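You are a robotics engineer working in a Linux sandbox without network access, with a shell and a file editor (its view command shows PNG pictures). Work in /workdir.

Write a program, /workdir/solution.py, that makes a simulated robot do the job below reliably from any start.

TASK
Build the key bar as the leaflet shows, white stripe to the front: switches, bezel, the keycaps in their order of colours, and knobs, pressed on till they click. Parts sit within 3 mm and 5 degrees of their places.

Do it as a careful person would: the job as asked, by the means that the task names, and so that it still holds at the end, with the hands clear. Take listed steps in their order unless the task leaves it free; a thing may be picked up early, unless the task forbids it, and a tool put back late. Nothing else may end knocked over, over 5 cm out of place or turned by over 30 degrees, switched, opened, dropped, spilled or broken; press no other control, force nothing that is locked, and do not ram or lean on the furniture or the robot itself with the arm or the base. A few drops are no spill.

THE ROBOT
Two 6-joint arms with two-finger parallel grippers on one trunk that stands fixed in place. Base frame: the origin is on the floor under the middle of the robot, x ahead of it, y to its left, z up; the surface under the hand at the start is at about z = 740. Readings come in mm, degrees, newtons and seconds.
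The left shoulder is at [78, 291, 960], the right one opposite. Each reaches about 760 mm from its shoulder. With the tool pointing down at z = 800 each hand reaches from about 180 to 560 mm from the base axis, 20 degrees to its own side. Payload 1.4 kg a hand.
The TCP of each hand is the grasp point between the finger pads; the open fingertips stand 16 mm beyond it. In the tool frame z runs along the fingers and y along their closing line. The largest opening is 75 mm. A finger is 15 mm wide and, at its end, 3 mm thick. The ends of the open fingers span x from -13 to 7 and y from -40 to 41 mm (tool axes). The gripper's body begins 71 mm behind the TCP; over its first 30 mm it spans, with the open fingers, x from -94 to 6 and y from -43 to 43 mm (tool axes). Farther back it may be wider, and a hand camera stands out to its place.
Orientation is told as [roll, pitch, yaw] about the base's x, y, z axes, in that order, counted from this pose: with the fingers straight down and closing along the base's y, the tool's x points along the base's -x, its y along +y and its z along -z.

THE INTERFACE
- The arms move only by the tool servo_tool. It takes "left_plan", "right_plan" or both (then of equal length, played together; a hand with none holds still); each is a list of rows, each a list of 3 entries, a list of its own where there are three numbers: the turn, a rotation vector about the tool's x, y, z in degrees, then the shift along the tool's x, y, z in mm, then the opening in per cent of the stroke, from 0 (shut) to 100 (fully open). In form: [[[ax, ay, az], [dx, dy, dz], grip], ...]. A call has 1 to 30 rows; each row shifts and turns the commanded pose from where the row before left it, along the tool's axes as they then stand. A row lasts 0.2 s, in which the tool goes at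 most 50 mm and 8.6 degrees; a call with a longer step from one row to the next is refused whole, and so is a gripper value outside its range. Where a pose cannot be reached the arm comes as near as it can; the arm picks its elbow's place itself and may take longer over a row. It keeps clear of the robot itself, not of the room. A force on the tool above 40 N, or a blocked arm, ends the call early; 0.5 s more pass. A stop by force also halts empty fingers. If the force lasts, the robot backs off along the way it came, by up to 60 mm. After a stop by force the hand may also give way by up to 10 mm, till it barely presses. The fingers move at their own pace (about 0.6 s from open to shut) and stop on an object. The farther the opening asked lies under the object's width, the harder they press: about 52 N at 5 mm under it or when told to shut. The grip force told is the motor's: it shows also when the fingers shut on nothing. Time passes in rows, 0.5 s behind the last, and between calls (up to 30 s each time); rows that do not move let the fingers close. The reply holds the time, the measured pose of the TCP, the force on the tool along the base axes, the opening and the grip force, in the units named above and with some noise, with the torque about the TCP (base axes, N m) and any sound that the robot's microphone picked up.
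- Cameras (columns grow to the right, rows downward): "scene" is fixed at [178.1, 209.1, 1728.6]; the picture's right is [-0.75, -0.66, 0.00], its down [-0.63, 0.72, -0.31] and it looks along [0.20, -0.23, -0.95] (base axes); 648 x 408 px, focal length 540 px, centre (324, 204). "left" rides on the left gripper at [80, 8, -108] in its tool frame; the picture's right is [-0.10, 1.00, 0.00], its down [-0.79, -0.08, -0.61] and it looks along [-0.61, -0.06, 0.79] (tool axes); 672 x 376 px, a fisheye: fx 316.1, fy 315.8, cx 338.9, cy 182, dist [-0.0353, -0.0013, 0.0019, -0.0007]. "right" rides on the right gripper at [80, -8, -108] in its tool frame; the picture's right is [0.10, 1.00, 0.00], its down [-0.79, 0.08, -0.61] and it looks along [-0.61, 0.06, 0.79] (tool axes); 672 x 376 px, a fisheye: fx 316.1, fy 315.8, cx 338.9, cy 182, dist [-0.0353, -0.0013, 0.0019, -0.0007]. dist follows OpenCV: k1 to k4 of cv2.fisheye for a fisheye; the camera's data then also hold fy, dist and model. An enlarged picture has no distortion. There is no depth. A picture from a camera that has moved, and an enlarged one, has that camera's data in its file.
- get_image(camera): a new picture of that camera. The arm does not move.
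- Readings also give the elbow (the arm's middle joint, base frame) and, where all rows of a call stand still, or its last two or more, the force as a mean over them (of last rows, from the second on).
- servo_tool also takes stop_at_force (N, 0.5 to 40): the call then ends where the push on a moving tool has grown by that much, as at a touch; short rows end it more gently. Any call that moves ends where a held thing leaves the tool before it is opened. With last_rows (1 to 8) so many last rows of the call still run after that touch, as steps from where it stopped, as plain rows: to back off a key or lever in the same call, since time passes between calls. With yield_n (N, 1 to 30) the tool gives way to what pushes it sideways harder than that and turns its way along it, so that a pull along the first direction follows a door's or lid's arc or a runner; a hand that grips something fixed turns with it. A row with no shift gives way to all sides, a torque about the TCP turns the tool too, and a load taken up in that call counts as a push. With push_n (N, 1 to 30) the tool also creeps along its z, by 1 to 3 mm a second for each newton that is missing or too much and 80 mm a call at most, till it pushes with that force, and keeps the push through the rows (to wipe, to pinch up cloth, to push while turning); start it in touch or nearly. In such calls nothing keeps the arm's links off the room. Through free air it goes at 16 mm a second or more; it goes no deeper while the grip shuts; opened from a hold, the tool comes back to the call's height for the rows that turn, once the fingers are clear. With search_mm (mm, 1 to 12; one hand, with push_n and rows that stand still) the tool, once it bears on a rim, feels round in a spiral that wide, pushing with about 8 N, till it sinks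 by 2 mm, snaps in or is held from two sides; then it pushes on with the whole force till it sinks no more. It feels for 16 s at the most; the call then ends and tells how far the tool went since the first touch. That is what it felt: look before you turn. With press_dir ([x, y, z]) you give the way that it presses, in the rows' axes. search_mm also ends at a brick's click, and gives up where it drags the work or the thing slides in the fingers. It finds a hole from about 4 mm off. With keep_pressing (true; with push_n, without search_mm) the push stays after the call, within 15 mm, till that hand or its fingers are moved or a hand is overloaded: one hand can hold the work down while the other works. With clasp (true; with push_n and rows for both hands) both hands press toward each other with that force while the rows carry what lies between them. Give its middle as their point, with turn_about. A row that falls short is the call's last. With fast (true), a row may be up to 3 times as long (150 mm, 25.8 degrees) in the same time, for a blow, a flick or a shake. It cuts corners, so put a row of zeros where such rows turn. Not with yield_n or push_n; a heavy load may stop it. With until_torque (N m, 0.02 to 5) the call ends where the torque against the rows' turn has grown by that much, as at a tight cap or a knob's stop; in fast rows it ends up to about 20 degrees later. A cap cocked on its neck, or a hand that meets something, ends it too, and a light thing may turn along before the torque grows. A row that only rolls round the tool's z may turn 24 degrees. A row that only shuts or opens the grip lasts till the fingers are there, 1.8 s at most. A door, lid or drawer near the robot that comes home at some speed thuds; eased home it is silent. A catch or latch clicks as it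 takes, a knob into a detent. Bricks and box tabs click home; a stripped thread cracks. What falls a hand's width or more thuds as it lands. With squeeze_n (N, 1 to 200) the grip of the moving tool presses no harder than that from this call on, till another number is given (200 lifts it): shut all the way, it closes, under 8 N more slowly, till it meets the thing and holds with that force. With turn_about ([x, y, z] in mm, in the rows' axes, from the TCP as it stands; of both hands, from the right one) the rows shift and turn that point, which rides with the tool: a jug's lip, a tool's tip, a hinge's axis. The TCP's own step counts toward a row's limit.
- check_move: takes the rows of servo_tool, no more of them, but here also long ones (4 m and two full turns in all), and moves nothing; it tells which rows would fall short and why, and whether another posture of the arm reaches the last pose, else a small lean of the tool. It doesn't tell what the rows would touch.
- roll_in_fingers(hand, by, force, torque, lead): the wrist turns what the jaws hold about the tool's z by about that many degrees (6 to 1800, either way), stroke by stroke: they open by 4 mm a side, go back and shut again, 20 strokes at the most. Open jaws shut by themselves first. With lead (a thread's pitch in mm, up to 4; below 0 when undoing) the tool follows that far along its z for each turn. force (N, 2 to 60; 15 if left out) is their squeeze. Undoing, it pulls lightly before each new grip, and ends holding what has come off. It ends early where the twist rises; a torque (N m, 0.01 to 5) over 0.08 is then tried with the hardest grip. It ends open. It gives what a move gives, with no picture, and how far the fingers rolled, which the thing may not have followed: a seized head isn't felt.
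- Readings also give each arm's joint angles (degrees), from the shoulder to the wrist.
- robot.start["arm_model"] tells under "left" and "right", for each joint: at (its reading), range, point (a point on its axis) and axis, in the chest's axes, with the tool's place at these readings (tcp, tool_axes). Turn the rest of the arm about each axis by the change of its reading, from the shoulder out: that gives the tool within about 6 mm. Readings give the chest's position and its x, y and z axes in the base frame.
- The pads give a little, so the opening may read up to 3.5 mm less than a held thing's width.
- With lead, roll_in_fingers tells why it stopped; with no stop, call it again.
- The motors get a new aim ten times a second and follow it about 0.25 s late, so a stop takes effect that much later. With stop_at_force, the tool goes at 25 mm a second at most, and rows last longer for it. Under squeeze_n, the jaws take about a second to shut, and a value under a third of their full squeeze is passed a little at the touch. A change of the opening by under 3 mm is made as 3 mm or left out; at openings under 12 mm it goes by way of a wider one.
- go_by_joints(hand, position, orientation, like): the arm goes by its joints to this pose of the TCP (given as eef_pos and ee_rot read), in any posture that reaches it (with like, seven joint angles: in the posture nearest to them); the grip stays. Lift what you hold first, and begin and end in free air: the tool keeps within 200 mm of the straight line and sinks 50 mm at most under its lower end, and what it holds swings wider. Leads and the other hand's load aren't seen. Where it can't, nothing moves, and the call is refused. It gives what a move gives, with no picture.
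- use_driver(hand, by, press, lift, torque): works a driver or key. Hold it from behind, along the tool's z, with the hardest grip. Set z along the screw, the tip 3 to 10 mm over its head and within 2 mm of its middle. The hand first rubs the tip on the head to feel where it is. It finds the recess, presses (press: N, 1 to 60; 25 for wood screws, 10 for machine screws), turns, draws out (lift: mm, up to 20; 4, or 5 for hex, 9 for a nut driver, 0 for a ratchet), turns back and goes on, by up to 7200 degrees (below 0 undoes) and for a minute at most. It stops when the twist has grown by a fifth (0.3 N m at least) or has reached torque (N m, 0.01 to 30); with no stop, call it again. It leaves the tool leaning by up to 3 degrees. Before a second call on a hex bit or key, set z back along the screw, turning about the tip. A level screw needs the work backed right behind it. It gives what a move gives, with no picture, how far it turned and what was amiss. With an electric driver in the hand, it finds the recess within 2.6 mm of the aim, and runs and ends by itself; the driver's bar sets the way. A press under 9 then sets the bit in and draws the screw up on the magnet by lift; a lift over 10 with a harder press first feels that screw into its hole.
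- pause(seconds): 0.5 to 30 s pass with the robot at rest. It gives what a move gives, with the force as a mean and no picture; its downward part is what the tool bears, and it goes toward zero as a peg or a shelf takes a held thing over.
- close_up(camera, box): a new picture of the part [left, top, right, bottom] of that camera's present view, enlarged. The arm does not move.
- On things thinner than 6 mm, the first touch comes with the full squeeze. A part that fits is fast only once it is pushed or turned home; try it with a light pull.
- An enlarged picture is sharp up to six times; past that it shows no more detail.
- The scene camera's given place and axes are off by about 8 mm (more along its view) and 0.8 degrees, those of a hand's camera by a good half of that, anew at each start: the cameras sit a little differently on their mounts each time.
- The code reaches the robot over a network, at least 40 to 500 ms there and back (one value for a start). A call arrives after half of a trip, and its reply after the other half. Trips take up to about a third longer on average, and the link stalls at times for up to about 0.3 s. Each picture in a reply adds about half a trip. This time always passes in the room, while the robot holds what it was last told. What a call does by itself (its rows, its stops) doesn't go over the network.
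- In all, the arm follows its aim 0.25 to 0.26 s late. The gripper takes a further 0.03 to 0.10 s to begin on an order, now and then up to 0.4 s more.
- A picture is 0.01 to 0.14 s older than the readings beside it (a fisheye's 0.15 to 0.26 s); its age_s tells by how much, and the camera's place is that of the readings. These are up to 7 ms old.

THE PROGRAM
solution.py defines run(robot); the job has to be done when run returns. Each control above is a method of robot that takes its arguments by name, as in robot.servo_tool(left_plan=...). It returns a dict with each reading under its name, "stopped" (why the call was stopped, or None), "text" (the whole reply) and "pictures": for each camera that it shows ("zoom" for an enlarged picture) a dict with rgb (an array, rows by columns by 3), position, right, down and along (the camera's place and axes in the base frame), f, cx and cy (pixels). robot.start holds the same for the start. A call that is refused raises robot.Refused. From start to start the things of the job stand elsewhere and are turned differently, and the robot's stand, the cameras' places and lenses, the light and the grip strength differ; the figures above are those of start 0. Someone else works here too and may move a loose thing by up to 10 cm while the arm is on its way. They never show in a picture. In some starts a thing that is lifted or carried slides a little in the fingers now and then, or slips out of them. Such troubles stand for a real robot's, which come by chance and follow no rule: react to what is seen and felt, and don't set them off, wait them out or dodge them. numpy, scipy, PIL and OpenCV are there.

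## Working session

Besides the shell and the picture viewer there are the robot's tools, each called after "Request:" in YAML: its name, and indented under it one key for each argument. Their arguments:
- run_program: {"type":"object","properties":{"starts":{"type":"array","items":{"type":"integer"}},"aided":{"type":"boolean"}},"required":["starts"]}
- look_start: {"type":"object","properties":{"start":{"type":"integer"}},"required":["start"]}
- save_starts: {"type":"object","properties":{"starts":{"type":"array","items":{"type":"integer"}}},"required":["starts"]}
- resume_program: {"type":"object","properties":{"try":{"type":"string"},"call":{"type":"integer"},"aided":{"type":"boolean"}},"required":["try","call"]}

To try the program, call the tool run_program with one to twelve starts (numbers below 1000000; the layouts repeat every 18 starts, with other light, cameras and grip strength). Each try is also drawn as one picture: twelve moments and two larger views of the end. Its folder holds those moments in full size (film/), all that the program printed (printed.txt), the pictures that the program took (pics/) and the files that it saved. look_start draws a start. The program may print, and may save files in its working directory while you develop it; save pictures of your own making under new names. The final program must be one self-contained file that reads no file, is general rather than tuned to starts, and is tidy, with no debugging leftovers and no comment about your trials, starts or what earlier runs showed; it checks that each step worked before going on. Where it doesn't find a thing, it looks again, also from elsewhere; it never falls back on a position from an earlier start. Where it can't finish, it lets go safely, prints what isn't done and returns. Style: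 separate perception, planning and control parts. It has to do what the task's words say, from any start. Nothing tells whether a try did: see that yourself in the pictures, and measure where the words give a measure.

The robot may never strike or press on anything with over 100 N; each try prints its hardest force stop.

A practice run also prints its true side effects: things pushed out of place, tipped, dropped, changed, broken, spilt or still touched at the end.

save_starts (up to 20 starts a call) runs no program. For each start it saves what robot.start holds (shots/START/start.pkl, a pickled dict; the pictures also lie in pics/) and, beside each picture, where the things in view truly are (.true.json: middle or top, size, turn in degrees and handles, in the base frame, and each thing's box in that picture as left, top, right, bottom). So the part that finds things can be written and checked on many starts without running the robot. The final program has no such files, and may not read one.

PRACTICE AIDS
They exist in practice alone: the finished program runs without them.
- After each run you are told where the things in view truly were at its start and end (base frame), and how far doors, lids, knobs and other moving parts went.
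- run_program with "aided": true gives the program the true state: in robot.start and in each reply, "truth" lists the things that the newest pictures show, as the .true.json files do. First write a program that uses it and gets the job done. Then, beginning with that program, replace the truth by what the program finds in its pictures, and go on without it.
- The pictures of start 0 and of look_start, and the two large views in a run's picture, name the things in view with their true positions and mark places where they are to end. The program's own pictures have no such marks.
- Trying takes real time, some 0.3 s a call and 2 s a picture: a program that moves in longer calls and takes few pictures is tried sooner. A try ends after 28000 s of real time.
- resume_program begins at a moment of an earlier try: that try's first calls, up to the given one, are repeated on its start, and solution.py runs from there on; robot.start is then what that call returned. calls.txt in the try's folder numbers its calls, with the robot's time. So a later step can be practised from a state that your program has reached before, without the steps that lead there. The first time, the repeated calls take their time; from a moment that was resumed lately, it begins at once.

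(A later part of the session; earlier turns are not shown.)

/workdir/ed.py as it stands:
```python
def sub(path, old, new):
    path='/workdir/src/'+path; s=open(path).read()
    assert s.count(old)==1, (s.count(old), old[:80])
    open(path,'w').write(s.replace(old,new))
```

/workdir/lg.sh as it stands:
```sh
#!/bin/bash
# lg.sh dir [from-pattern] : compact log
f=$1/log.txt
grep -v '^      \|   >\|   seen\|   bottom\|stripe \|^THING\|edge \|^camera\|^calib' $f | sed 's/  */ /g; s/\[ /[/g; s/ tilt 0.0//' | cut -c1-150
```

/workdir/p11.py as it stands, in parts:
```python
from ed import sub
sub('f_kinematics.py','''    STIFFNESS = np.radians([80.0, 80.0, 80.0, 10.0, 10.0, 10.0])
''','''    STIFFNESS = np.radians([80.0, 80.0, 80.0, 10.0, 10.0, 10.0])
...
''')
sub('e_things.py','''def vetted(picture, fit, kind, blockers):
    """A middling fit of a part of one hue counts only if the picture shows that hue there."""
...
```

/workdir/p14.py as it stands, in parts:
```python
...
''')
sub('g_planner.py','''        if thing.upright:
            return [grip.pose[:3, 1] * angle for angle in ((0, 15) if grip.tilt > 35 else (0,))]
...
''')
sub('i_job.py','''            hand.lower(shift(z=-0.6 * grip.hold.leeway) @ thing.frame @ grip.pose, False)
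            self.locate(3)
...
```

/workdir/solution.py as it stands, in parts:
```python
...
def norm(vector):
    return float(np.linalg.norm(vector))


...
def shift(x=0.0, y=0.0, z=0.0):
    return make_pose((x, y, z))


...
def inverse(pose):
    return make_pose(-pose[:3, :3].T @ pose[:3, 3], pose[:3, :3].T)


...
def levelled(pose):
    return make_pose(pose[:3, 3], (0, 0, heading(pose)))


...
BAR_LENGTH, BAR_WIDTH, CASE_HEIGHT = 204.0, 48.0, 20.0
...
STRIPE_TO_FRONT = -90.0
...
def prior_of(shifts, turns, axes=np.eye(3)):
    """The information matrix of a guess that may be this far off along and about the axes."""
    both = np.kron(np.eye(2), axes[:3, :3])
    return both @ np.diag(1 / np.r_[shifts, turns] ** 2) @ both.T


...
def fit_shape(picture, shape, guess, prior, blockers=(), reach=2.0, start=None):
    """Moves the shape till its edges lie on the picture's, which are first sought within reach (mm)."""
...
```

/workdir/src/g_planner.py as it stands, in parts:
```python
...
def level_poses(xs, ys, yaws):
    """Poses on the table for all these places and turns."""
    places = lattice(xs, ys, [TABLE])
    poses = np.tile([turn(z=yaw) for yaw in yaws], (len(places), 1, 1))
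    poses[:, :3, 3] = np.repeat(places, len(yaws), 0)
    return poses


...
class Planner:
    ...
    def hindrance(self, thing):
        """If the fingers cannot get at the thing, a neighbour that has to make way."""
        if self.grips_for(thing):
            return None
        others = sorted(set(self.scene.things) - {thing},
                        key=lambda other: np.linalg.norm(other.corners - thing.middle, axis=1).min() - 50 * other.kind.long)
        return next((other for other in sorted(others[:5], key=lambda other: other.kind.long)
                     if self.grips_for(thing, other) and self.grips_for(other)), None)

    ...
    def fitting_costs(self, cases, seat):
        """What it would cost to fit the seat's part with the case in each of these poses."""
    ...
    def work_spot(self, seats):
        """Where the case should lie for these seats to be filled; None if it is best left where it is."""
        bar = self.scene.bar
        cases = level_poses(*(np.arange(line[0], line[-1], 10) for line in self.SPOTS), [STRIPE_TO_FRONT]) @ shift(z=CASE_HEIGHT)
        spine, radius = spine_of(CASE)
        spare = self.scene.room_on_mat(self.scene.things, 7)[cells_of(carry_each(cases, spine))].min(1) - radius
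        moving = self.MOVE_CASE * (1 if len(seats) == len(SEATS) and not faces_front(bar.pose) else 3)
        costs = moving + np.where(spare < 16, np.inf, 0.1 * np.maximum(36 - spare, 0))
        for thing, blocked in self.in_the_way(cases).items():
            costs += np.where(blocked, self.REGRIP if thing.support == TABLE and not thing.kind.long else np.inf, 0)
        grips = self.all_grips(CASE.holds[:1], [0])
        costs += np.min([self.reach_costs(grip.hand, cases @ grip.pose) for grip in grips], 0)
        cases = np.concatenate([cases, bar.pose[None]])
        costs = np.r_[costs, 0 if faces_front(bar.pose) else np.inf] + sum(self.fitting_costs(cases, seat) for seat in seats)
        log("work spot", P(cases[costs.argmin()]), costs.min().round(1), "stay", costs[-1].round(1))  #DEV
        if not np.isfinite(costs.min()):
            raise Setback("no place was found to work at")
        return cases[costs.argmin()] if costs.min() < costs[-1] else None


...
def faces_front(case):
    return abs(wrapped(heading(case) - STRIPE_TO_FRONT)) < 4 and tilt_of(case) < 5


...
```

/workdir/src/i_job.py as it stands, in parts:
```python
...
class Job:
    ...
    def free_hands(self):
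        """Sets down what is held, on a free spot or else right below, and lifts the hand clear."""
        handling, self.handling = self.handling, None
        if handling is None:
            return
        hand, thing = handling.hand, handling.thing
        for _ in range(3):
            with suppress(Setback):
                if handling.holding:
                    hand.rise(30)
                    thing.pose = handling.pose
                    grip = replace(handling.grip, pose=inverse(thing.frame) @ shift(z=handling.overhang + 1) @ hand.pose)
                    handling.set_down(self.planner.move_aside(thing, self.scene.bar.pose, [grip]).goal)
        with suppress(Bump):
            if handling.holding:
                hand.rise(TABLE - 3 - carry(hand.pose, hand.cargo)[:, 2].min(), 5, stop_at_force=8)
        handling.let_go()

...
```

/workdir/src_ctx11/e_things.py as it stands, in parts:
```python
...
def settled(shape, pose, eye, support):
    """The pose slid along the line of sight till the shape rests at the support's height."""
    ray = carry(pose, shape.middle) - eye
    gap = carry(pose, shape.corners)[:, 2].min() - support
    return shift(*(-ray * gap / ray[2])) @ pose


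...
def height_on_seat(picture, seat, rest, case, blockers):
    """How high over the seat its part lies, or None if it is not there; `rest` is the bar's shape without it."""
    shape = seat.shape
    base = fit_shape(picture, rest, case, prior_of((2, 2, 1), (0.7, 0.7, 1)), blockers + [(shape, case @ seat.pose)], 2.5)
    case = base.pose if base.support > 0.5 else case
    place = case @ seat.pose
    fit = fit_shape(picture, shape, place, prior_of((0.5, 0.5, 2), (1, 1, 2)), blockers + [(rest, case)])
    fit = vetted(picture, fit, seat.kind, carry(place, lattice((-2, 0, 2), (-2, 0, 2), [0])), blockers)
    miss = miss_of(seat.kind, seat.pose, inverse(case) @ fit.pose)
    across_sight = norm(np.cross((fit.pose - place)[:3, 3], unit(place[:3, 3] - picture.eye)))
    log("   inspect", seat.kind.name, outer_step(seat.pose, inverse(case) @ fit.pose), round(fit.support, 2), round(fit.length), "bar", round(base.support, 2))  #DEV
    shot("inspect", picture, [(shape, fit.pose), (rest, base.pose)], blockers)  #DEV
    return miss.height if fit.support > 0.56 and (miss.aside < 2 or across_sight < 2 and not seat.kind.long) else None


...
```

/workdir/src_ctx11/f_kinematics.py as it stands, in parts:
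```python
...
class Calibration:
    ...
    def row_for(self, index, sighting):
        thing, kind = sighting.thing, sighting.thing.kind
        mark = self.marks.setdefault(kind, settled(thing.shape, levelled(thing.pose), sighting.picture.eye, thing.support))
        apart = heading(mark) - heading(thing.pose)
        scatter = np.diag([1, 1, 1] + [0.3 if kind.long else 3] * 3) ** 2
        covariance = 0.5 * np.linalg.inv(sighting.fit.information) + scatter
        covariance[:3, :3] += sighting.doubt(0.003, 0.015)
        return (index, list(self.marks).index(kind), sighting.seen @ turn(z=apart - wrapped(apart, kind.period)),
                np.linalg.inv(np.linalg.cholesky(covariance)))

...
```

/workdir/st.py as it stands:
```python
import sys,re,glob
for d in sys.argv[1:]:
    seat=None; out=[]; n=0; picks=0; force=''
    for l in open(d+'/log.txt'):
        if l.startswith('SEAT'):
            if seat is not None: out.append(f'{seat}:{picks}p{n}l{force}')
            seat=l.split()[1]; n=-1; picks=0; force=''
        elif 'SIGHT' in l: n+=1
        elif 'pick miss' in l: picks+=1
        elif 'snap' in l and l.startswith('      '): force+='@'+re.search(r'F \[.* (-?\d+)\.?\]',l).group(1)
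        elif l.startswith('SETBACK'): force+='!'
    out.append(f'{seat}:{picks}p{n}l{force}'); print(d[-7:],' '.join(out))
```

```bash
cd /workdir && cat > p15.py <<'E'
from ed import sub
sub('e_things.py','''    base = fit_shape(picture, rest, case, prior_of((2, 2, 1), (0.7, 0.7, 1)), blockers + [(shape, case @ seat.pose)], 2.5)
''','''    prior = prior_of((2, 2, 1), (0.7, 0.7, 1))
    base = fit_shape(picture, rest, case, prior, blockers + [(shape, case @ seat.pose)], 2.5)
''')
sub('f_kinematics.py','''        mark = self.marks.setdefault(kind, settled(thing.shape, levelled(thing.pose), sighting.picture.eye, thing.support))
''','''        resting = settled(thing.shape, levelled(thing.pose), sighting.picture.eye, thing.support)
        mark = self.marks.setdefault(kind, resting)
''')
sub('g_planner.py','''        others = sorted(set(self.scene.things) - {thing},
                        key=lambda other: np.linalg.norm(other.corners - thing.middle, axis=1).min() - 50 * other.kind.long)
        return next((other for other in sorted(others[:5], key=lambda other: other.kind.long)
''','''        gaps = {other: np.linalg.norm(other.corners - thing.middle, axis=1).min() - 50 * other.kind.long
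                for other in self.scene.things if other is not thing}
        return next((other for other in sorted(sorted(gaps, key=gaps.get)[:5], key=lambda other: other.kind.long)
''')
sub('g_planner.py','''        cases = level_poses(*(np.arange(line[0], line[-1], 10) for line in self.SPOTS), [STRIPE_TO_FRONT]) @ shift(z=CASE_HEIGHT)
''','''        xs, ys = (np.arange(line[0], line[-1], 10) for line in self.SPOTS)
        cases = level_poses(xs, ys, [STRIPE_TO_FRONT]) @ shift(z=CASE_HEIGHT)
''')
sub('g_planner.py','''        costs = np.r_[costs, 0 if faces_front(bar.pose) else np.inf] + sum(self.fitting_costs(cases, seat) for seat in seats)
''','''        costs = np.r_[costs, 0 if faces_front(bar.pose) else np.inf]
        costs += sum(self.fitting_costs(cases, seat) for seat in seats)
''')
sub('i_job.py','''                    grip = replace(handling.grip, pose=inverse(thing.frame) @ shift(z=handling.overhang + 1) @ hand.pose)
''','''                    tool = shift(z=handling.overhang + 1) @ hand.pose
                    grip = replace(handling.grip, pose=inverse(thing.frame) @ tool)
''')
E
python3 p15.py; python3 build.py final && awk 'length>120{print FILENAME": "FNR": "length": "$0}' solution.py; python3 build.py
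```

```text
2435 lines
2518 lines
```

Request:
run_program:
  starts: [59,61,63,64,67,51,52,53,54,55,57,58]

```text
start 59: the program ran to its end; ended at 896 s after 570 calls; force stops 0; side effects: none; picture: runs/048_start59/film.png
truly, at the start (base frame, mm): key bar case middle [525.0, 18.0, 758.0], turned -107.0 degrees; wooden bezel middle [660.0, 197.0, 756.0], turned -97.0 degrees; key switch middle [479.0, 253.0, 755.0], turned -91.0 degrees; key switch middle [478.0, 217.0, 755.0], turned -91.0 degrees; key switch middle [477.0, 181.0, 755.0], turned -91.0 degrees; key switch middle [517.0, 253.0, 755.0], turned -91.0 degrees; key switch middle [516.0, 217.0, 755.0], turned -91.0 degrees; key switch middle [512.0, 150.0, 748.0], turned 67.0 degrees; red keycap middle [374.0, -76.0, 746.0], turned -100.0 degrees; orange keycap middle [588.0, -198.0, 746.0], turned -96.0 degrees; yellow keycap middle [389.0, -27.0, 746.0], turned -65.0 degrees; green keycap middle [396.0, -136.0, 746.0], turned -65.0 degrees; blue keycap middle [494.0, -128.0, 746.0], turned -116.0 degrees; white keycap middle [530.0, -223.0, 746.0], turned -134.0 degrees; black volume knob middle [637.0, -67.0, 748.0], turned -94.0 degrees; black volume knob middle [576.0, -246.0, 748.0], turned -66.0 degrees
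truly, at the end (base frame, mm): key bar case middle [405.0, 64.0, 758.0], turned -89.0 degrees; wooden bezel middle [404.0, 65.0, 763.0], turned -89.0 degrees; key switch middle [404.0, 93.0, 763.0], turned -89.0 degrees; key switch middle [405.0, 55.0, 763.0], turned -89.0 degrees; key switch middle [404.0, 112.0, 763.0], turned -89.0 degrees; key switch middle [405.0, 74.0, 763.0], turned 90.0 degrees; key switch middle [405.0, 36.0, 763.0], turned -89.0 degrees; key switch middle [405.0, 17.0, 763.0], turned -90.0 degrees; red keycap middle [404.0, 112.0, 773.0], turned -179.0 degrees; orange keycap middle [404.0, 93.0, 773.0], turned 2.0 degrees; yellow keycap middle [405.0, 74.0, 773.0], turned -179.0 degrees; green keycap middle [405.0, 55.0, 773.0], turned 91.0 degrees; blue keycap middle [405.0, 36.0, 773.0], turned 1.0 degrees; white keycap middle [405.0, 17.0, 773.0], turned 1.0 degrees; black volume knob middle [406.0, -16.0, 775.0], turned -22.0 degrees; black volume knob middle [404.0, 144.0, 775.0], turned 35.0 degrees
The key bar is built.

start 61: the program ran to its end; ended at 989 s after 606 calls; force stops 0; side effects: none; picture: runs/048_start61/film.png
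truly, at the start (base frame, mm): key bar case middle [324.0, 235.0, 758.0], turned -91.0 degrees; wooden bezel middle [555.0, 299.0, 756.0], turned -96.0 degrees; key switch middle [423.0, 344.0, 755.0], turned -100.0 degrees; key switch middle [417.0, 308.0, 755.0], turned -100.0 degrees; key switch middle [396.0, 242.0, 748.0], turned -3.0 degrees; key switch middle [460.0, 337.0, 755.0], turned -100.0 degrees; key switch middle [454.0, 302.0, 755.0], turned -100.0 degrees; key switch middle [448.0, 266.0, 755.0], turned -100.0 degrees; red keycap middle [481.0, 34.0, 746.0], turned -82.0 degrees; orange keycap middle [561.0, -37.0, 746.0], turned -82.0 degrees; yellow keycap middle [512.0, -46.0, 746.0], turned -65.0 degrees; green keycap middle [529.0, 20.0, 746.0], turned -125.0 degrees; blue keycap middle [314.0, 38.0, 746.0], turned 27.0 degrees; white keycap middle [442.0, -157.0, 746.0], turned -108.0 degrees; black volume knob middle [418.0, 37.0, 748.0], turned -75.0 degrees; black volume knob middle [640.0, -91.0, 748.0], turned -103.0 degrees
truly, at the end (base frame, mm): key bar case middle [323.0, 235.0, 758.0], turned -91.0 degrees; wooden bezel middle [323.0, 235.0, 763.0], turned -91.0 degrees; key switch middle [322.0, 187.0, 763.0], turned -1.0 degrees; red keycap middle [324.0, 282.0, 773.0], turned 180.0 degrees; orange keycap middle [324.0, 263.0, 773.0], turned 0.0 degrees; yellow keycap middle [324.0, 244.0, 773.0], turned 0.0 degrees; green keycap middle [323.0, 225.0, 773.0], turned 180.0 degrees; blue keycap middle [323.0, 206.0, 773.0], turned -91.0 degrees; white keycap middle [322.0, 187.0, 773.0], turned -92.0 degrees; black volume knob middle [325.0, 315.0, 775.0], turned 149.0 degrees; black volume knob middle [322.0, 155.0, 775.0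], turned 158.0 degrees; black knurled nut middle [426.0, -552.0, 876.0], turned -90.0 degrees; blue hold-down bar middle [426.0, -552.0, 861.0], turned -90.0 degrees; hard disk middle [426.0, -486.0, 804.0], turned -90.0 degrees; hard disk middle [426.0, -524.0, 804.0], turned -90.0 degrees; hard disk middle [426.0, -580.0, 804.0], turned -90.0 degrees
Setback: the left arm stopped in row 2 (left hand): the held thing left the tool; the commanded pose is now the measured one.
Setback: the fingers shut at 0.0 mm, not on the knob.
Setback: the fingers shut at 0.0 mm, not on the knob.
The key bar is built.

start 63: the program ran to its end; ended at 843 s after 656 calls; force stops 0; side effects: none; picture: runs/048_start63/film.png
truly, at the start (base frame, mm): key bar case middle [688.0, -256.0, 758.0], turned 92.0 degrees; wooden bezel middle [737.0, 25.0, 756.0], turned -96.0 degrees; key switch middle [496.0, 60.0, 755.0], turned -82.0 degrees; key switch middle [501.0, 24.0, 755.0], turned -82.0 degrees; key switch middle [473.0, -6.0, 748.0], turned 79.0 degrees; key switch middle [533.0, 65.0, 755.0], turned -82.0 degrees; key switch middle [538.0, 30.0, 755.0], turned -82.0 degrees; key switch middle [543.0, -6.0, 755.0], turned -82.0 degrees; red keycap middle [379.0, -248.0, 746.0], turned -87.0 degrees; orange keycap middle [445.0, -280.0, 746.0], turned -118.0 degrees; yellow keycap middle [482.0, -112.0, 746.0], turned -80.0 degrees; green keycap middle [519.0, -204.0, 746.0], turned 99.0 degrees; blue keycap middle [415.0, -88.0, 746.0], turned -75.0 degrees; white keycap middle [453.0, -217.0, 746.0], turned -67.0 degrees; black volume knob middle [582.0, -230.0, 748.0], turned -125.0 degrees; black volume knob middle [582.0, -294.0, 748.0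], turned -63.0 degrees
truly, at the end (base frame, mm): key bar case middle [409.0, -83.0, 758.0], turned -90.0 degrees; wooden bezel middle [409.0, -82.0, 763.0], turned -90.0 degrees; key switch middle [409.0, -35.0, 763.0], turned -180.0 degrees; key switch middle [409.0, -131.0, 763.0], turned -180.0 degrees; key switch middle [409.0, -73.0, 763.0], turned 180.0 degrees; key switch middle [409.0, -92.0, 763.0], turned 180.0 degrees; key switch middle [409.0, -111.0, 763.0], turned -90.0 degrees; red keycap middle [409.0, -35.0, 773.0], turned 90.0 degrees; orange keycap middle [409.0, -54.0, 773.0], turned -89.0 degrees; yellow keycap middle [409.0, -73.0, 773.0], turned 0.0 degrees; green keycap middle [409.0, -92.0, 773.0], turned -90.0 degrees; blue keycap middle [409.0, -111.0, 773.0], turned 0.0 degrees; white keycap middle [409.0, -131.0, 773.0], turned 90.0 degrees; black volume knob middle [409.0, -163.0, 775.0], turned -156.0 degrees; black volume knob middle [409.0, -3.0, 775.0], turned -62.0 degrees; black thumb nut middle [436.0, 395.0, 747.0], turned -90.0 degrees
Setback: the yellow keycap is not where it was.
Setback: the white keycap has slid too far up between the fingers.
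The key bar is built.

start 64: the program ran to its end; ended at 877 s after 554 calls; force stops 0; side effects: none; picture: runs/048_start64/film.png
truly, at the start (base frame, mm): key bar case middle [475.0, 155.0, 758.0], turned 159.0 degrees; wooden bezel middle [660.0, 362.0, 756.0], turned -96.0 degrees; key switch middle [548.0, 429.0, 755.0], turned -125.0 degrees; key switch middle [528.0, 400.0, 755.0], turned -125.0 degrees; key switch middle [507.0, 370.0, 755.0], turned -125.0 degrees; key switch middle [579.0, 408.0, 755.0], turned -125.0 degrees; key switch middle [559.0, 378.0, 755.0], turned -125.0 degrees; key switch middle [539.0, 348.0, 755.0], turned -125.0 degrees; red keycap middle [505.0, 33.0, 746.0], turned -69.0 degrees; orange keycap middle [586.0, -48.0, 746.0], turned -127.0 degrees; yellow keycap middle [409.0, 53.0, 746.0], turned -73.0 degrees; green keycap middle [528.0, -42.0, 746.0], turned -87.0 degrees; blue keycap middle [465.0, -28.0, 746.0], turned -72.0 degrees; white keycap middle [382.0, -3.0, 746.0], turned 97.0 degrees; black volume knob middle [631.0, 13.0, 748.0], turned -83.0 degrees; black volume knob middle [640.0, -79.0, 748.0], turned -113.0 degrees
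truly, at the end (base frame, mm): key bar case middle [402.0, 333.0, 758.0], turned -91.0 degrees; wooden bezel middle [402.0, 332.0, 763.0], turned -91.0 degrees; key switch middle [402.0, 304.0, 763.0], turned 0.0 degrees; key switch middle [403.0, 361.0, 763.0], turned -1.0 degrees; key switch middle [403.0, 380.0, 763.0], turned 0.0 degrees; red keycap middle [403.0, 380.0, 773.0], turned 0.0 degrees; orange keycap middle [403.0, 361.0, 773.0], turned 89.0 degrees; yellow keycap middle [403.0, 342.0, 773.0], turned 180.0 degrees; green keycap middle [402.0, 323.0, 773.0], turned 0.0 degrees; blue keycap middle [402.0, 304.0, 773.0], turned 0.0 degrees; white keycap middle [402.0, 285.0, 773.0], turned -1.0 degrees; black volume knob middle [403.0, 413.0, 775.0], turned 130.0 degrees; black volume knob middle [402.0, 253.0, 775.0], turned 45.0 degrees; black knurled nut middle [526.0, -552.0, 876.0], turned -90.0 degrees; blue hold-down bar middle [526.0, -552.0, 861.0], turned -90.0 degrees; hard disk middle [526.0, -486.0, 804.0], turned -90.0 degrees
The key bar is built.

start 67: the program ran to its end; ended at 1676 s after 799 calls; force stops 0; side effects: none; picture: runs/048_start67/film.png
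truly, at the start (base frame, mm): key bar case middle [451.0, 96.0, 758.0], turned -96.0 degrees; wooden bezel middle [610.0, 143.0, 756.0], turned -68.0 degrees; key switch middle [393.0, 313.0, 755.0], turned -81.0 degrees; key switch middle [399.0, 278.0, 755.0], turned -81.0 degrees; key switch middle [414.0, 211.0, 748.0], turned -92.0 degrees; key switch middle [430.0, 319.0, 755.0], turned -81.0 degrees; key switch middle [436.0, 284.0, 755.0], turned -81.0 degrees; key switch middle [442.0, 248.0, 755.0], turned -81.0 degrees; red keycap middle [523.0, -82.0, 746.0], turned -116.0 degrees; orange keycap middle [562.0, -159.0, 746.0], turned 120.0 degrees; yellow keycap middle [459.0, -60.0, 746.0], turned -80.0 degrees; green keycap middle [464.0, -132.0, 746.0], turned -87.0 degrees; blue keycap middle [349.0, -4.0, 746.0], turned -84.0 degrees; white keycap middle [518.0, -183.0, 746.0], turned -88.0 degrees; black volume knob middle [569.0, -66.0, 748.0], turned -118.0 degrees; black volume knob middle [656.0, -74.0, 748.0], turned -82.0 degrees
truly, at the end (base frame, mm): key bar case middle [398.0, 8.0, 758.0], turned -90.0 degrees; wooden bezel middle [398.0, 9.0, 763.0], turned -90.0 degrees; key switch middle [398.0, 18.0, 763.0], turned 180.0 degrees; key switch middle [398.0, 56.0, 763.0], turned -90.0 degrees; key switch middle [398.0, -39.0, 763.0], turned -180.0 degrees; key switch middle [398.0, -20.0, 763.0], turned -90.0 degrees; key switch middle [398.0, -1.0, 763.0], turned -90.0 degrees; key switch middle [398.0, 37.0, 763.0], turned -90.0 degrees; red keycap middle [398.0, 56.0, 773.0], turned 0.0 degrees; orange keycap middle [398.0, 37.0, 773.0], turned 90.0 degrees; yellow keycap middle [398.0, 18.0, 773.0], turned -90.0 degrees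; green keycap middle [398.0, -1.0, 773.0], turned 0.0 degrees; blue keycap middle [398.0, -20.0, 773.0], turned 0.0 degrees; white keycap middle [398.0, -39.0, 773.0], turned -90.0 degrees; black volume knob middle [398.0, 88.0, 775.0], turned 107.0 degrees; black volume knob middle [398.0, -72.0, 775.0], turned -24.0 degrees
Setback: the blue keycap is not where it was.
Setback: the switch does not sit in the fingers as it should.
Setback: no way was found to move the knob.
The key bar is built.

start 51: the program ran to its end; ended at 927 s after 594 calls; force stops 0; side effects: none; picture: runs/048_start51/film.png
truly, at the start (base frame, mm): key bar case middle [525.0, -119.0, 758.0], turned -90.0 degrees; wooden bezel middle [523.0, 247.0, 756.0], turned -78.0 degrees; key switch middle [375.0, 319.0, 755.0], turned -102.0 degrees; key switch middle [368.0, 284.0, 755.0], turned -102.0 degrees; key switch middle [360.0, 249.0, 755.0], turned -102.0 degrees; key switch middle [412.0, 311.0, 755.0], turned -102.0 degrees; key switch middle [405.0, 276.0, 755.0], turned -102.0 degrees; key switch middle [397.0, 241.0, 755.0], turned -102.0 degrees; red keycap middle [274.0, -110.0, 746.0], turned -72.0 degrees; orange keycap middle [331.0, -177.0, 746.0], turned -81.0 degrees; yellow keycap middle [274.0, -27.0, 746.0], turned -95.0 degrees; green keycap middle [365.0, -43.0, 746.0], turned -63.0 degrees; blue keycap middle [382.0, -163.0, 746.0], turned -89.0 degrees; white keycap middle [441.0, -266.0, 746.0], turned -93.0 degrees; black volume knob middle [448.0, -73.0, 748.0], turned -69.0 degrees; black volume knob middle [450.0, -162.0, 748.0], turned 144.0 degrees
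truly, at the end (base frame, mm): key bar case middle [368.0, -12.0, 758.0], turned -90.0 degrees; wooden bezel middle [368.0, -12.0, 763.0], turned -90.0 degrees; key switch middle [368.0, 16.0, 763.0], turned 180.0 degrees; key switch middle [368.0, -60.0, 763.0], turned -90.0 degrees; key switch middle [368.0, 36.0, 763.0], turned -90.0 degrees; key switch middle [368.0, -3.0, 763.0], turned 180.0 degrees; key switch middle [368.0, -22.0, 763.0], turned -90.0 degrees; key switch middle [368.0, -41.0, 763.0], turned -90.0 degrees; red keycap middle [368.0, 36.0, 773.0], turned -91.0 degrees; orange keycap middle [368.0, 16.0, 773.0], turned 0.0 degrees; yellow keycap middle [368.0, -3.0, 773.0], turned -90.0 degrees; green keycap middle [368.0, -22.0, 773.0], turned -90.0 degrees; blue keycap middle [368.0, -41.0, 773.0], turned 1.0 degrees; white keycap middle [368.0, -60.0, 773.0], turned 89.0 degrees; black volume knob middle [368.0, -92.0, 775.0], turned 65.0 degrees; black volume knob middle [368.0, 68.0, 775.0], turned -159.0 degrees
Setback: the case cannot be taken as planned.
Setback: the knob is not where it was.
The key bar is built.

start 52: the program ran to its end; ended at 1073 s after 595 calls; force stops 0; side effects: none; picture: runs/048_start52/film.png
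truly, at the start (base frame, mm): key bar case middle [520.0, 15.0, 758.0], turned 96.0 degrees; wooden bezel middle [619.0, 191.0, 756.0], turned -93.0 degrees; key switch middle [436.0, 258.0, 755.0], turned -108.0 degrees; key switch middle [425.0, 224.0, 755.0], turned -108.0 degrees; key switch middle [414.0, 190.0, 755.0], turned -108.0 degrees; key switch middle [472.0, 246.0, 755.0], turned -108.0 degrees; key switch middle [461.0, 212.0, 755.0], turned -108.0 degrees; key switch middle [450.0, 178.0, 755.0], turned -108.0 degrees; red keycap middle [449.0, -123.0, 746.0], turned -110.0 degrees; orange keycap middle [671.0, -150.0, 746.0], turned 89.0 degrees; yellow keycap middle [642.0, -86.0, 746.0], turned -69.0 degrees; green keycap middle [601.0, -135.0, 746.0], turned -68.0 degrees; blue keycap middle [505.0, -191.0, 746.0], turned -116.0 degrees; white keycap middle [418.0, -230.0, 746.0], turned -70.0 degrees; black volume knob middle [719.0, -149.0, 748.0], turned -110.0 degrees; black volume knob middle [591.0, -225.0, 748.0], turned -108.0 degrees
truly, at the end (base frame, mm): key bar case middle [406.0, 27.0, 758.0], turned -90.0 degrees; wooden bezel middle [406.0, 27.0, 763.0], turned -90.0 degrees; key switch middle [406.0, 75.0, 763.0], turned 90.0 degrees; key switch middle [406.0, -1.0, 763.0], turned 90.0 degrees; key switch middle [406.0, 56.0, 763.0], turned -179.0 degrees; key switch middle [406.0, 37.0, 763.0], turned 180.0 degrees; key switch middle [406.0, -20.0, 763.0], turned 90.0 degrees; key switch middle [406.0, 18.0, 763.0], turned 90.0 degrees; red keycap middle [406.0, 75.0, 773.0], turned 1.0 degrees; orange keycap middle [406.0, 56.0, 773.0], turned -1.0 degrees; yellow keycap middle [406.0, 37.0, 773.0], turned -1.0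 degrees; green keycap middle [406.0, 18.0, 773.0], turned -180.0 degrees; blue keycap middle [406.0, -1.0, 773.0], turned -90.0 degrees; white keycap middle [406.0, -20.0, 773.0], turned 90.0 degrees; black volume knob middle [406.0, -53.0, 775.0], turned -134.0 degrees; black volume knob middle [406.0, 107.0, 775.0], turned 74.0 degrees
The key bar is built.

start 53: the program ran to its end; ended at 785 s after 500 calls; force stops 0; side effects: none; picture: runs/048_start53/film.png
truly, at the start (base frame, mm): key bar case middle [512.0, 50.0, 758.0], turned -162.0 degrees; wooden bezel middle [537.0, 264.0, 756.0], turned -99.0 degrees; key switch middle [394.0, 283.0, 755.0], turned -119.0 degrees; key switch middle [377.0, 251.0, 755.0], turned -119.0 degrees; key switch middle [359.0, 220.0, 755.0], turned -119.0 degrees; key switch middle [428.0, 264.0, 755.0], turned -119.0 degrees; key switch middle [410.0, 233.0, 755.0], turned -119.0 degrees; key switch middle [393.0, 201.0, 755.0], turned -119.0 degrees; red keycap middle [326.0, -9.0, 746.0], turned -92.0 degrees; orange keycap middle [471.0, -199.0, 746.0], turned -111.0 degrees; yellow keycap middle [418.0, -69.0, 746.0], turned -75.0 degrees; green keycap middle [496.0, -86.0, 746.0], turned 77.0 degrees; blue keycap middle [318.0, 53.0, 746.0], turned -96.0 degrees; white keycap middle [427.0, -107.0, 746.0], turned -81.0 degrees; black volume knob middle [510.0, -37.0, 748.0], turned -174.0 degrees; black volume knob middle [492.0, -139.0, 748.0], turned 106.0 degrees
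truly, at the end (base frame, mm): key bar case middle [394.0, 32.0, 758.0], turned -90.0 degrees; wooden bezel middle [394.0, 33.0, 763.0], turned -90.0 degrees; key switch middle [394.0, 61.0, 763.0], turned -180.0 degrees; key switch middle [394.0, 80.0, 763.0], turned -180.0 degrees; key switch middle [394.0, 23.0, 763.0], turned -180.0 degrees; key switch middle [394.0, 4.0, 763.0], turned -180.0 degrees; key switch middle [394.0, 42.0, 763.0], turned -180.0 degrees; key switch middle [394.0, -15.0, 763.0], turned -179.0 degrees; red keycap middle [394.0, 80.0, 773.0], turned -180.0 degrees; orange keycap middle [394.0, 61.0, 773.0], turned -90.0 degrees; yellow keycap middle [394.0, 42.0, 773.0], turned 180.0 degrees; green keycap middle [394.0, 23.0, 773.0], turned 90.0 degrees; blue keycap middle [394.0, 4.0, 773.0], turned 179.0 degrees; white keycap middle [394.0, -15.0, 773.0], turned 0.0 degrees; black volume knob middle [394.0, -48.0, 775.0], turned 137.0 degrees; black volume knob middle [394.0, 112.0, 775.0], turned 122.0 degrees
The key bar is built.

start 54: the program ran to its end; ended at 639 s after 475 calls; force stops 0; side effects: none; picture: runs/048_start54/film.png
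truly, at the start (base frame, mm): key bar case middle [389.0, 25.0, 758.0], turned -47.0 degrees; wooden bezel middle [574.0, 166.0, 756.0], turned -97.0 degrees; key switch middle [377.0, 280.0, 755.0], turned -116.0 degrees; key switch middle [361.0, 248.0, 755.0], turned -116.0 degrees; key switch middle [346.0, 216.0, 755.0], turned -116.0 degrees; key switch middle [411.0, 264.0, 755.0], turned -116.0 degrees; key switch middle [395.0, 232.0, 755.0], turned -116.0 degrees; key switch middle [380.0, 199.0, 755.0], turned -116.0 degrees; red keycap middle [464.0, -169.0, 746.0], turned -122.0 degrees; orange keycap middle [317.0, -228.0, 746.0], turned 87.0 degrees; yellow keycap middle [536.0, -155.0, 746.0], turned -117.0 degrees; green keycap middle [425.0, -92.0, 746.0], turned -96.0 degrees; blue keycap middle [330.0, -147.0, 746.0], turned -76.0 degrees; white keycap middle [381.0, -238.0, 746.0], turned -57.0 degrees; black volume knob middle [597.0, -71.0, 748.0], turned -78.0 degrees; black volume knob middle [581.0, -190.0, 748.0], turned -119.0 degrees
truly, at the end (base frame, mm): key bar case middle [365.0, 11.0, 758.0], turned -90.0 degrees; wooden bezel middle [364.0, 11.0, 763.0], turned -90.0 degrees; key switch middle [365.0, 40.0, 763.0], turned -180.0 degrees; key switch middle [365.0, -18.0, 763.0], turned -180.0 degrees; key switch middle [365.0, 59.0, 763.0], turned -180.0 degrees; key switch middle [365.0, 1.0, 763.0], turned -180.0 degrees; key switch middle [365.0, -37.0, 763.0], turned -180.0 degrees; key switch middle [365.0, 21.0, 763.0], turned -180.0 degrees; red keycap middle [365.0, 59.0, 773.0], turned -89.0 degrees; orange keycap middle [365.0, 40.0, 773.0], turned -179.0 degrees; yellow keycap middle [365.0, 21.0, 773.0],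 turned -89.0 degrees; green keycap middle [365.0, 1.0, 773.0], turned 1.0 degrees; blue keycap middle [365.0, -18.0, 773.0], turned 0.0 degrees; white keycap middle [365.0, -37.0, 773.0], turned 90.0 degrees; black volume knob middle [365.0, -69.0, 775.0], turned 54.0 degrees; black volume knob middle [364.0, 91.0, 775.0], turned -123.0 degrees
The key bar is built.

start 55: the program ran to its end; ended at 731 s after 563 calls; force stops 0; side effects: none; picture: runs/048_start55/film.png
truly, at the start (base frame, mm): key bar case middle [389.0, -55.0, 758.0], turned -101.0 degrees; wooden bezel middle [530.0, -17.0, 756.0], turned -83.0 degrees; key switch middle [397.0, 193.0, 755.0], turned -57.0 degrees; key switch middle [416.0, 163.0, 755.0], turned -57.0 degrees; key switch middle [436.0, 132.0, 755.0], turned -57.0 degrees; key switch middle [428.0, 213.0, 755.0], turned -57.0 degrees; key switch middle [448.0, 183.0, 755.0], turned -57.0 degrees; key switch middle [468.0, 153.0, 755.0], turned -57.0 degrees; red keycap middle [478.0, -342.0, 746.0], turned -171.0 degrees; orange keycap middle [530.0, -306.0, 746.0], turned -92.0 degrees; yellow keycap middle [286.0, -83.0, 746.0], turned -88.0 degrees; green keycap middle [454.0, -206.0, 746.0], turned -112.0 degrees; blue keycap middle [408.0, -221.0, 746.0], turned -119.0 degrees; white keycap middle [322.0, -238.0, 746.0], turned -87.0 degrees; black volume knob middle [476.0, -246.0, 748.0], turned -95.0 degrees; black volume knob middle [538.0, -231.0, 748.0], turned -74.0 degrees
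truly, at the end (base frame, mm): key bar case middle [371.0, -18.0, 758.0], turned -90.0 degrees; wooden bezel middle [371.0, -18.0, 763.0], turned -90.0 degrees; key switch middle [371.0, -8.0, 763.0], turned -90.0 degrees; key switch middle [371.0, 11.0, 763.0], turned 180.0 degrees; key switch middle [371.0, -66.0, 763.0], turned -91.0 degrees; key switch middle [371.0, -46.0, 763.0], turned -91.0 degrees; key switch middle [371.0, -27.0, 763.0], turned -91.0 degrees; key switch middle [371.0, 30.0, 763.0], turned -91.0 degrees; red keycap middle [371.0, 30.0, 773.0], turned 0.0 degrees; orange keycap middle [371.0, 11.0, 773.0], turned 91.0 degrees; yellow keycap middle [371.0, -8.0, 773.0], turned 90.0 degrees; green keycap middle [371.0, -27.0, 773.0], turned -90.0 degrees; blue keycap middle [371.0, -46.0, 773.0], turned 0.0 degrees; white keycap middle [371.0, -66.0, 773.0], turned 90.0 degrees; black volume knob middle [371.0, -98.0, 775.0], turned 10.0 degrees; black volume knob middle [371.0, 62.0, 775.0], turned -72.0 degrees
Setback: the yellow keycap has slid too far up between the fingers.
Setback: the green keycap is not where it was.
The key bar is built.

start 57: the program ran to its end; ended at 743 s after 527 calls; force stops 0; side effects: none; picture: runs/048_start57/film.png
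truly, at the start (base frame, mm): key bar case middle [579.0, 9.0, 758.0], turned -147.0 degrees; wooden bezel middle [620.0, 215.0, 756.0], turned -88.0 degrees; key switch middle [412.0, 290.0, 755.0], turned -70.0 degrees; key switch middle [425.0, 256.0, 755.0], turned -70.0 degrees; key switch middle [437.0, 222.0, 755.0], turned -70.0 degrees; key switch middle [448.0, 303.0, 755.0], turned -70.0 degrees; key switch middle [461.0, 269.0, 755.0], turned -70.0 degrees; key switch middle [473.0, 235.0, 755.0], turned -70.0 degrees; red keycap middle [453.0, -50.0, 746.0], turned -113.0 degrees; orange keycap middle [360.0, -144.0, 746.0], turned 99.0 degrees; yellow keycap middle [522.0, -123.0, 746.0], turned -103.0 degrees; green keycap middle [467.0, -165.0, 746.0], turned -65.0 degrees; blue keycap middle [531.0, -161.0, 746.0], turned -63.0 degrees; white keycap middle [352.0, -240.0, 746.0], turned -77.0 degrees; black volume knob middle [646.0, -114.0, 748.0], turned -109.0 degrees; black volume knob middle [587.0, -165.0, 748.0], turned 76.0 degrees
truly, at the end (base frame, mm): key bar case middle [386.0, 4.0, 758.0], turned -91.0 degrees; wooden bezel middle [386.0, 4.0, 763.0], turned -91.0 degrees; key switch middle [386.0, -5.0, 763.0], turned -91.0 degrees; key switch middle [385.0, -43.0, 763.0], turned -91.0 degrees; key switch middle [386.0, 52.0, 763.0], turned -91.0 degrees; key switch middle [385.0, -24.0, 763.0], turned -90.0 degrees; key switch middle [386.0, 14.0, 763.0], turned -91.0 degrees; key switch middle [386.0, 33.0, 763.0], turned -91.0 degrees; red keycap middle [386.0, 52.0, 773.0], turned 89.0 degrees; orange keycap middle [386.0, 33.0, 773.0], turned -180.0 degrees; yellow keycap middle [386.0, 14.0, 773.0], turned -90.0 degrees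; green keycap middle [386.0, -5.0, 773.0], turned 89.0 degrees; blue keycap middle [385.0, -24.0, 773.0], turned -91.0 degrees; white keycap middle [385.0, -43.0, 773.0], turned 90.0 degrees; black volume knob middle [385.0, -76.0, 775.0], turned -57.0 degrees; black volume knob middle [387.0, 84.0, 775.0], turned -15.0 degrees
The key bar is built.

start 58: the program ran to its end; ended at 849 s after 549 calls; force stops 0; side effects: none; picture: runs/048_start58/film.png
truly, at the start (base frame, mm): key bar case middle [445.0, 63.0, 758.0], turned -59.0 degrees; wooden bezel middle [573.0, 211.0, 756.0], turned -99.0 degrees; key switch middle [344.0, 305.0, 755.0], turned -69.0 degrees; key switch middle [357.0, 272.0, 755.0], turned -69.0 degrees; key switch middle [370.0, 238.0, 755.0], turned -69.0 degrees; key switch middle [379.0, 319.0, 755.0], turned -69.0 degrees; key switch middle [392.0, 285.0, 755.0], turned -69.0 degrees; key switch middle [405.0, 252.0, 755.0], turned -69.0 degrees; red keycap middle [481.0, -174.0, 746.0], turned -81.0 degrees; orange keycap middle [422.0, -205.0, 746.0], turned -107.0 degrees; yellow keycap middle [470.0, -93.0, 746.0], turned -63.0 degrees; green keycap middle [407.0, -155.0, 746.0], turned -125.0 degrees; blue keycap middle [298.0, 55.0, 746.0], turned -164.0 degrees; white keycap middle [360.0, -117.0, 746.0], turned -79.0 degrees; black volume knob middle [571.0, -72.0, 748.0], turned -85.0 degrees; black volume knob middle [559.0, -125.0, 748.0], turned -98.0 degrees
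truly, at the end (base frame, mm): key bar case middle [386.0, 26.0, 758.0], turned -90.0 degrees; wooden bezel middle [386.0, 27.0, 763.0], turned 90.0 degrees; key switch middle [386.0, 74.0, 763.0], turned -89.0 degrees; key switch middle [386.0, 36.0, 763.0], turned -90.0 degrees; key switch middle [386.0, 17.0, 763.0], turned -89.0 degrees; key switch middle [386.0, 55.0, 763.0], turned -90.0 degrees; key switch middle [386.0, -21.0, 763.0], turned -90.0 degrees; key switch middle [386.0, -2.0, 763.0], turned -89.0 degrees; red keycap middle [386.0, 74.0, 773.0], turned 0.0 degrees; orange keycap middle [386.0, 55.0, 773.0], turned -90.0 degrees; yellow keycap middle [386.0, 36.0, 773.0], turned 90.0 degrees; green keycap middle [386.0, 17.0, 773.0], turned 0.0 degrees; blue keycap middle [386.0, -2.0, 773.0], turned 90.0 degrees; white keycap middle [386.0, -21.0, 773.0], turned -1.0 degrees; black volume knob middle [387.0, -54.0, 775.0], turned -24.0 degrees; black volume knob middle [386.0, 106.0, 775.0], turned 15.0 degrees
Setback: the knob is not where it was.
The key bar is built.
```

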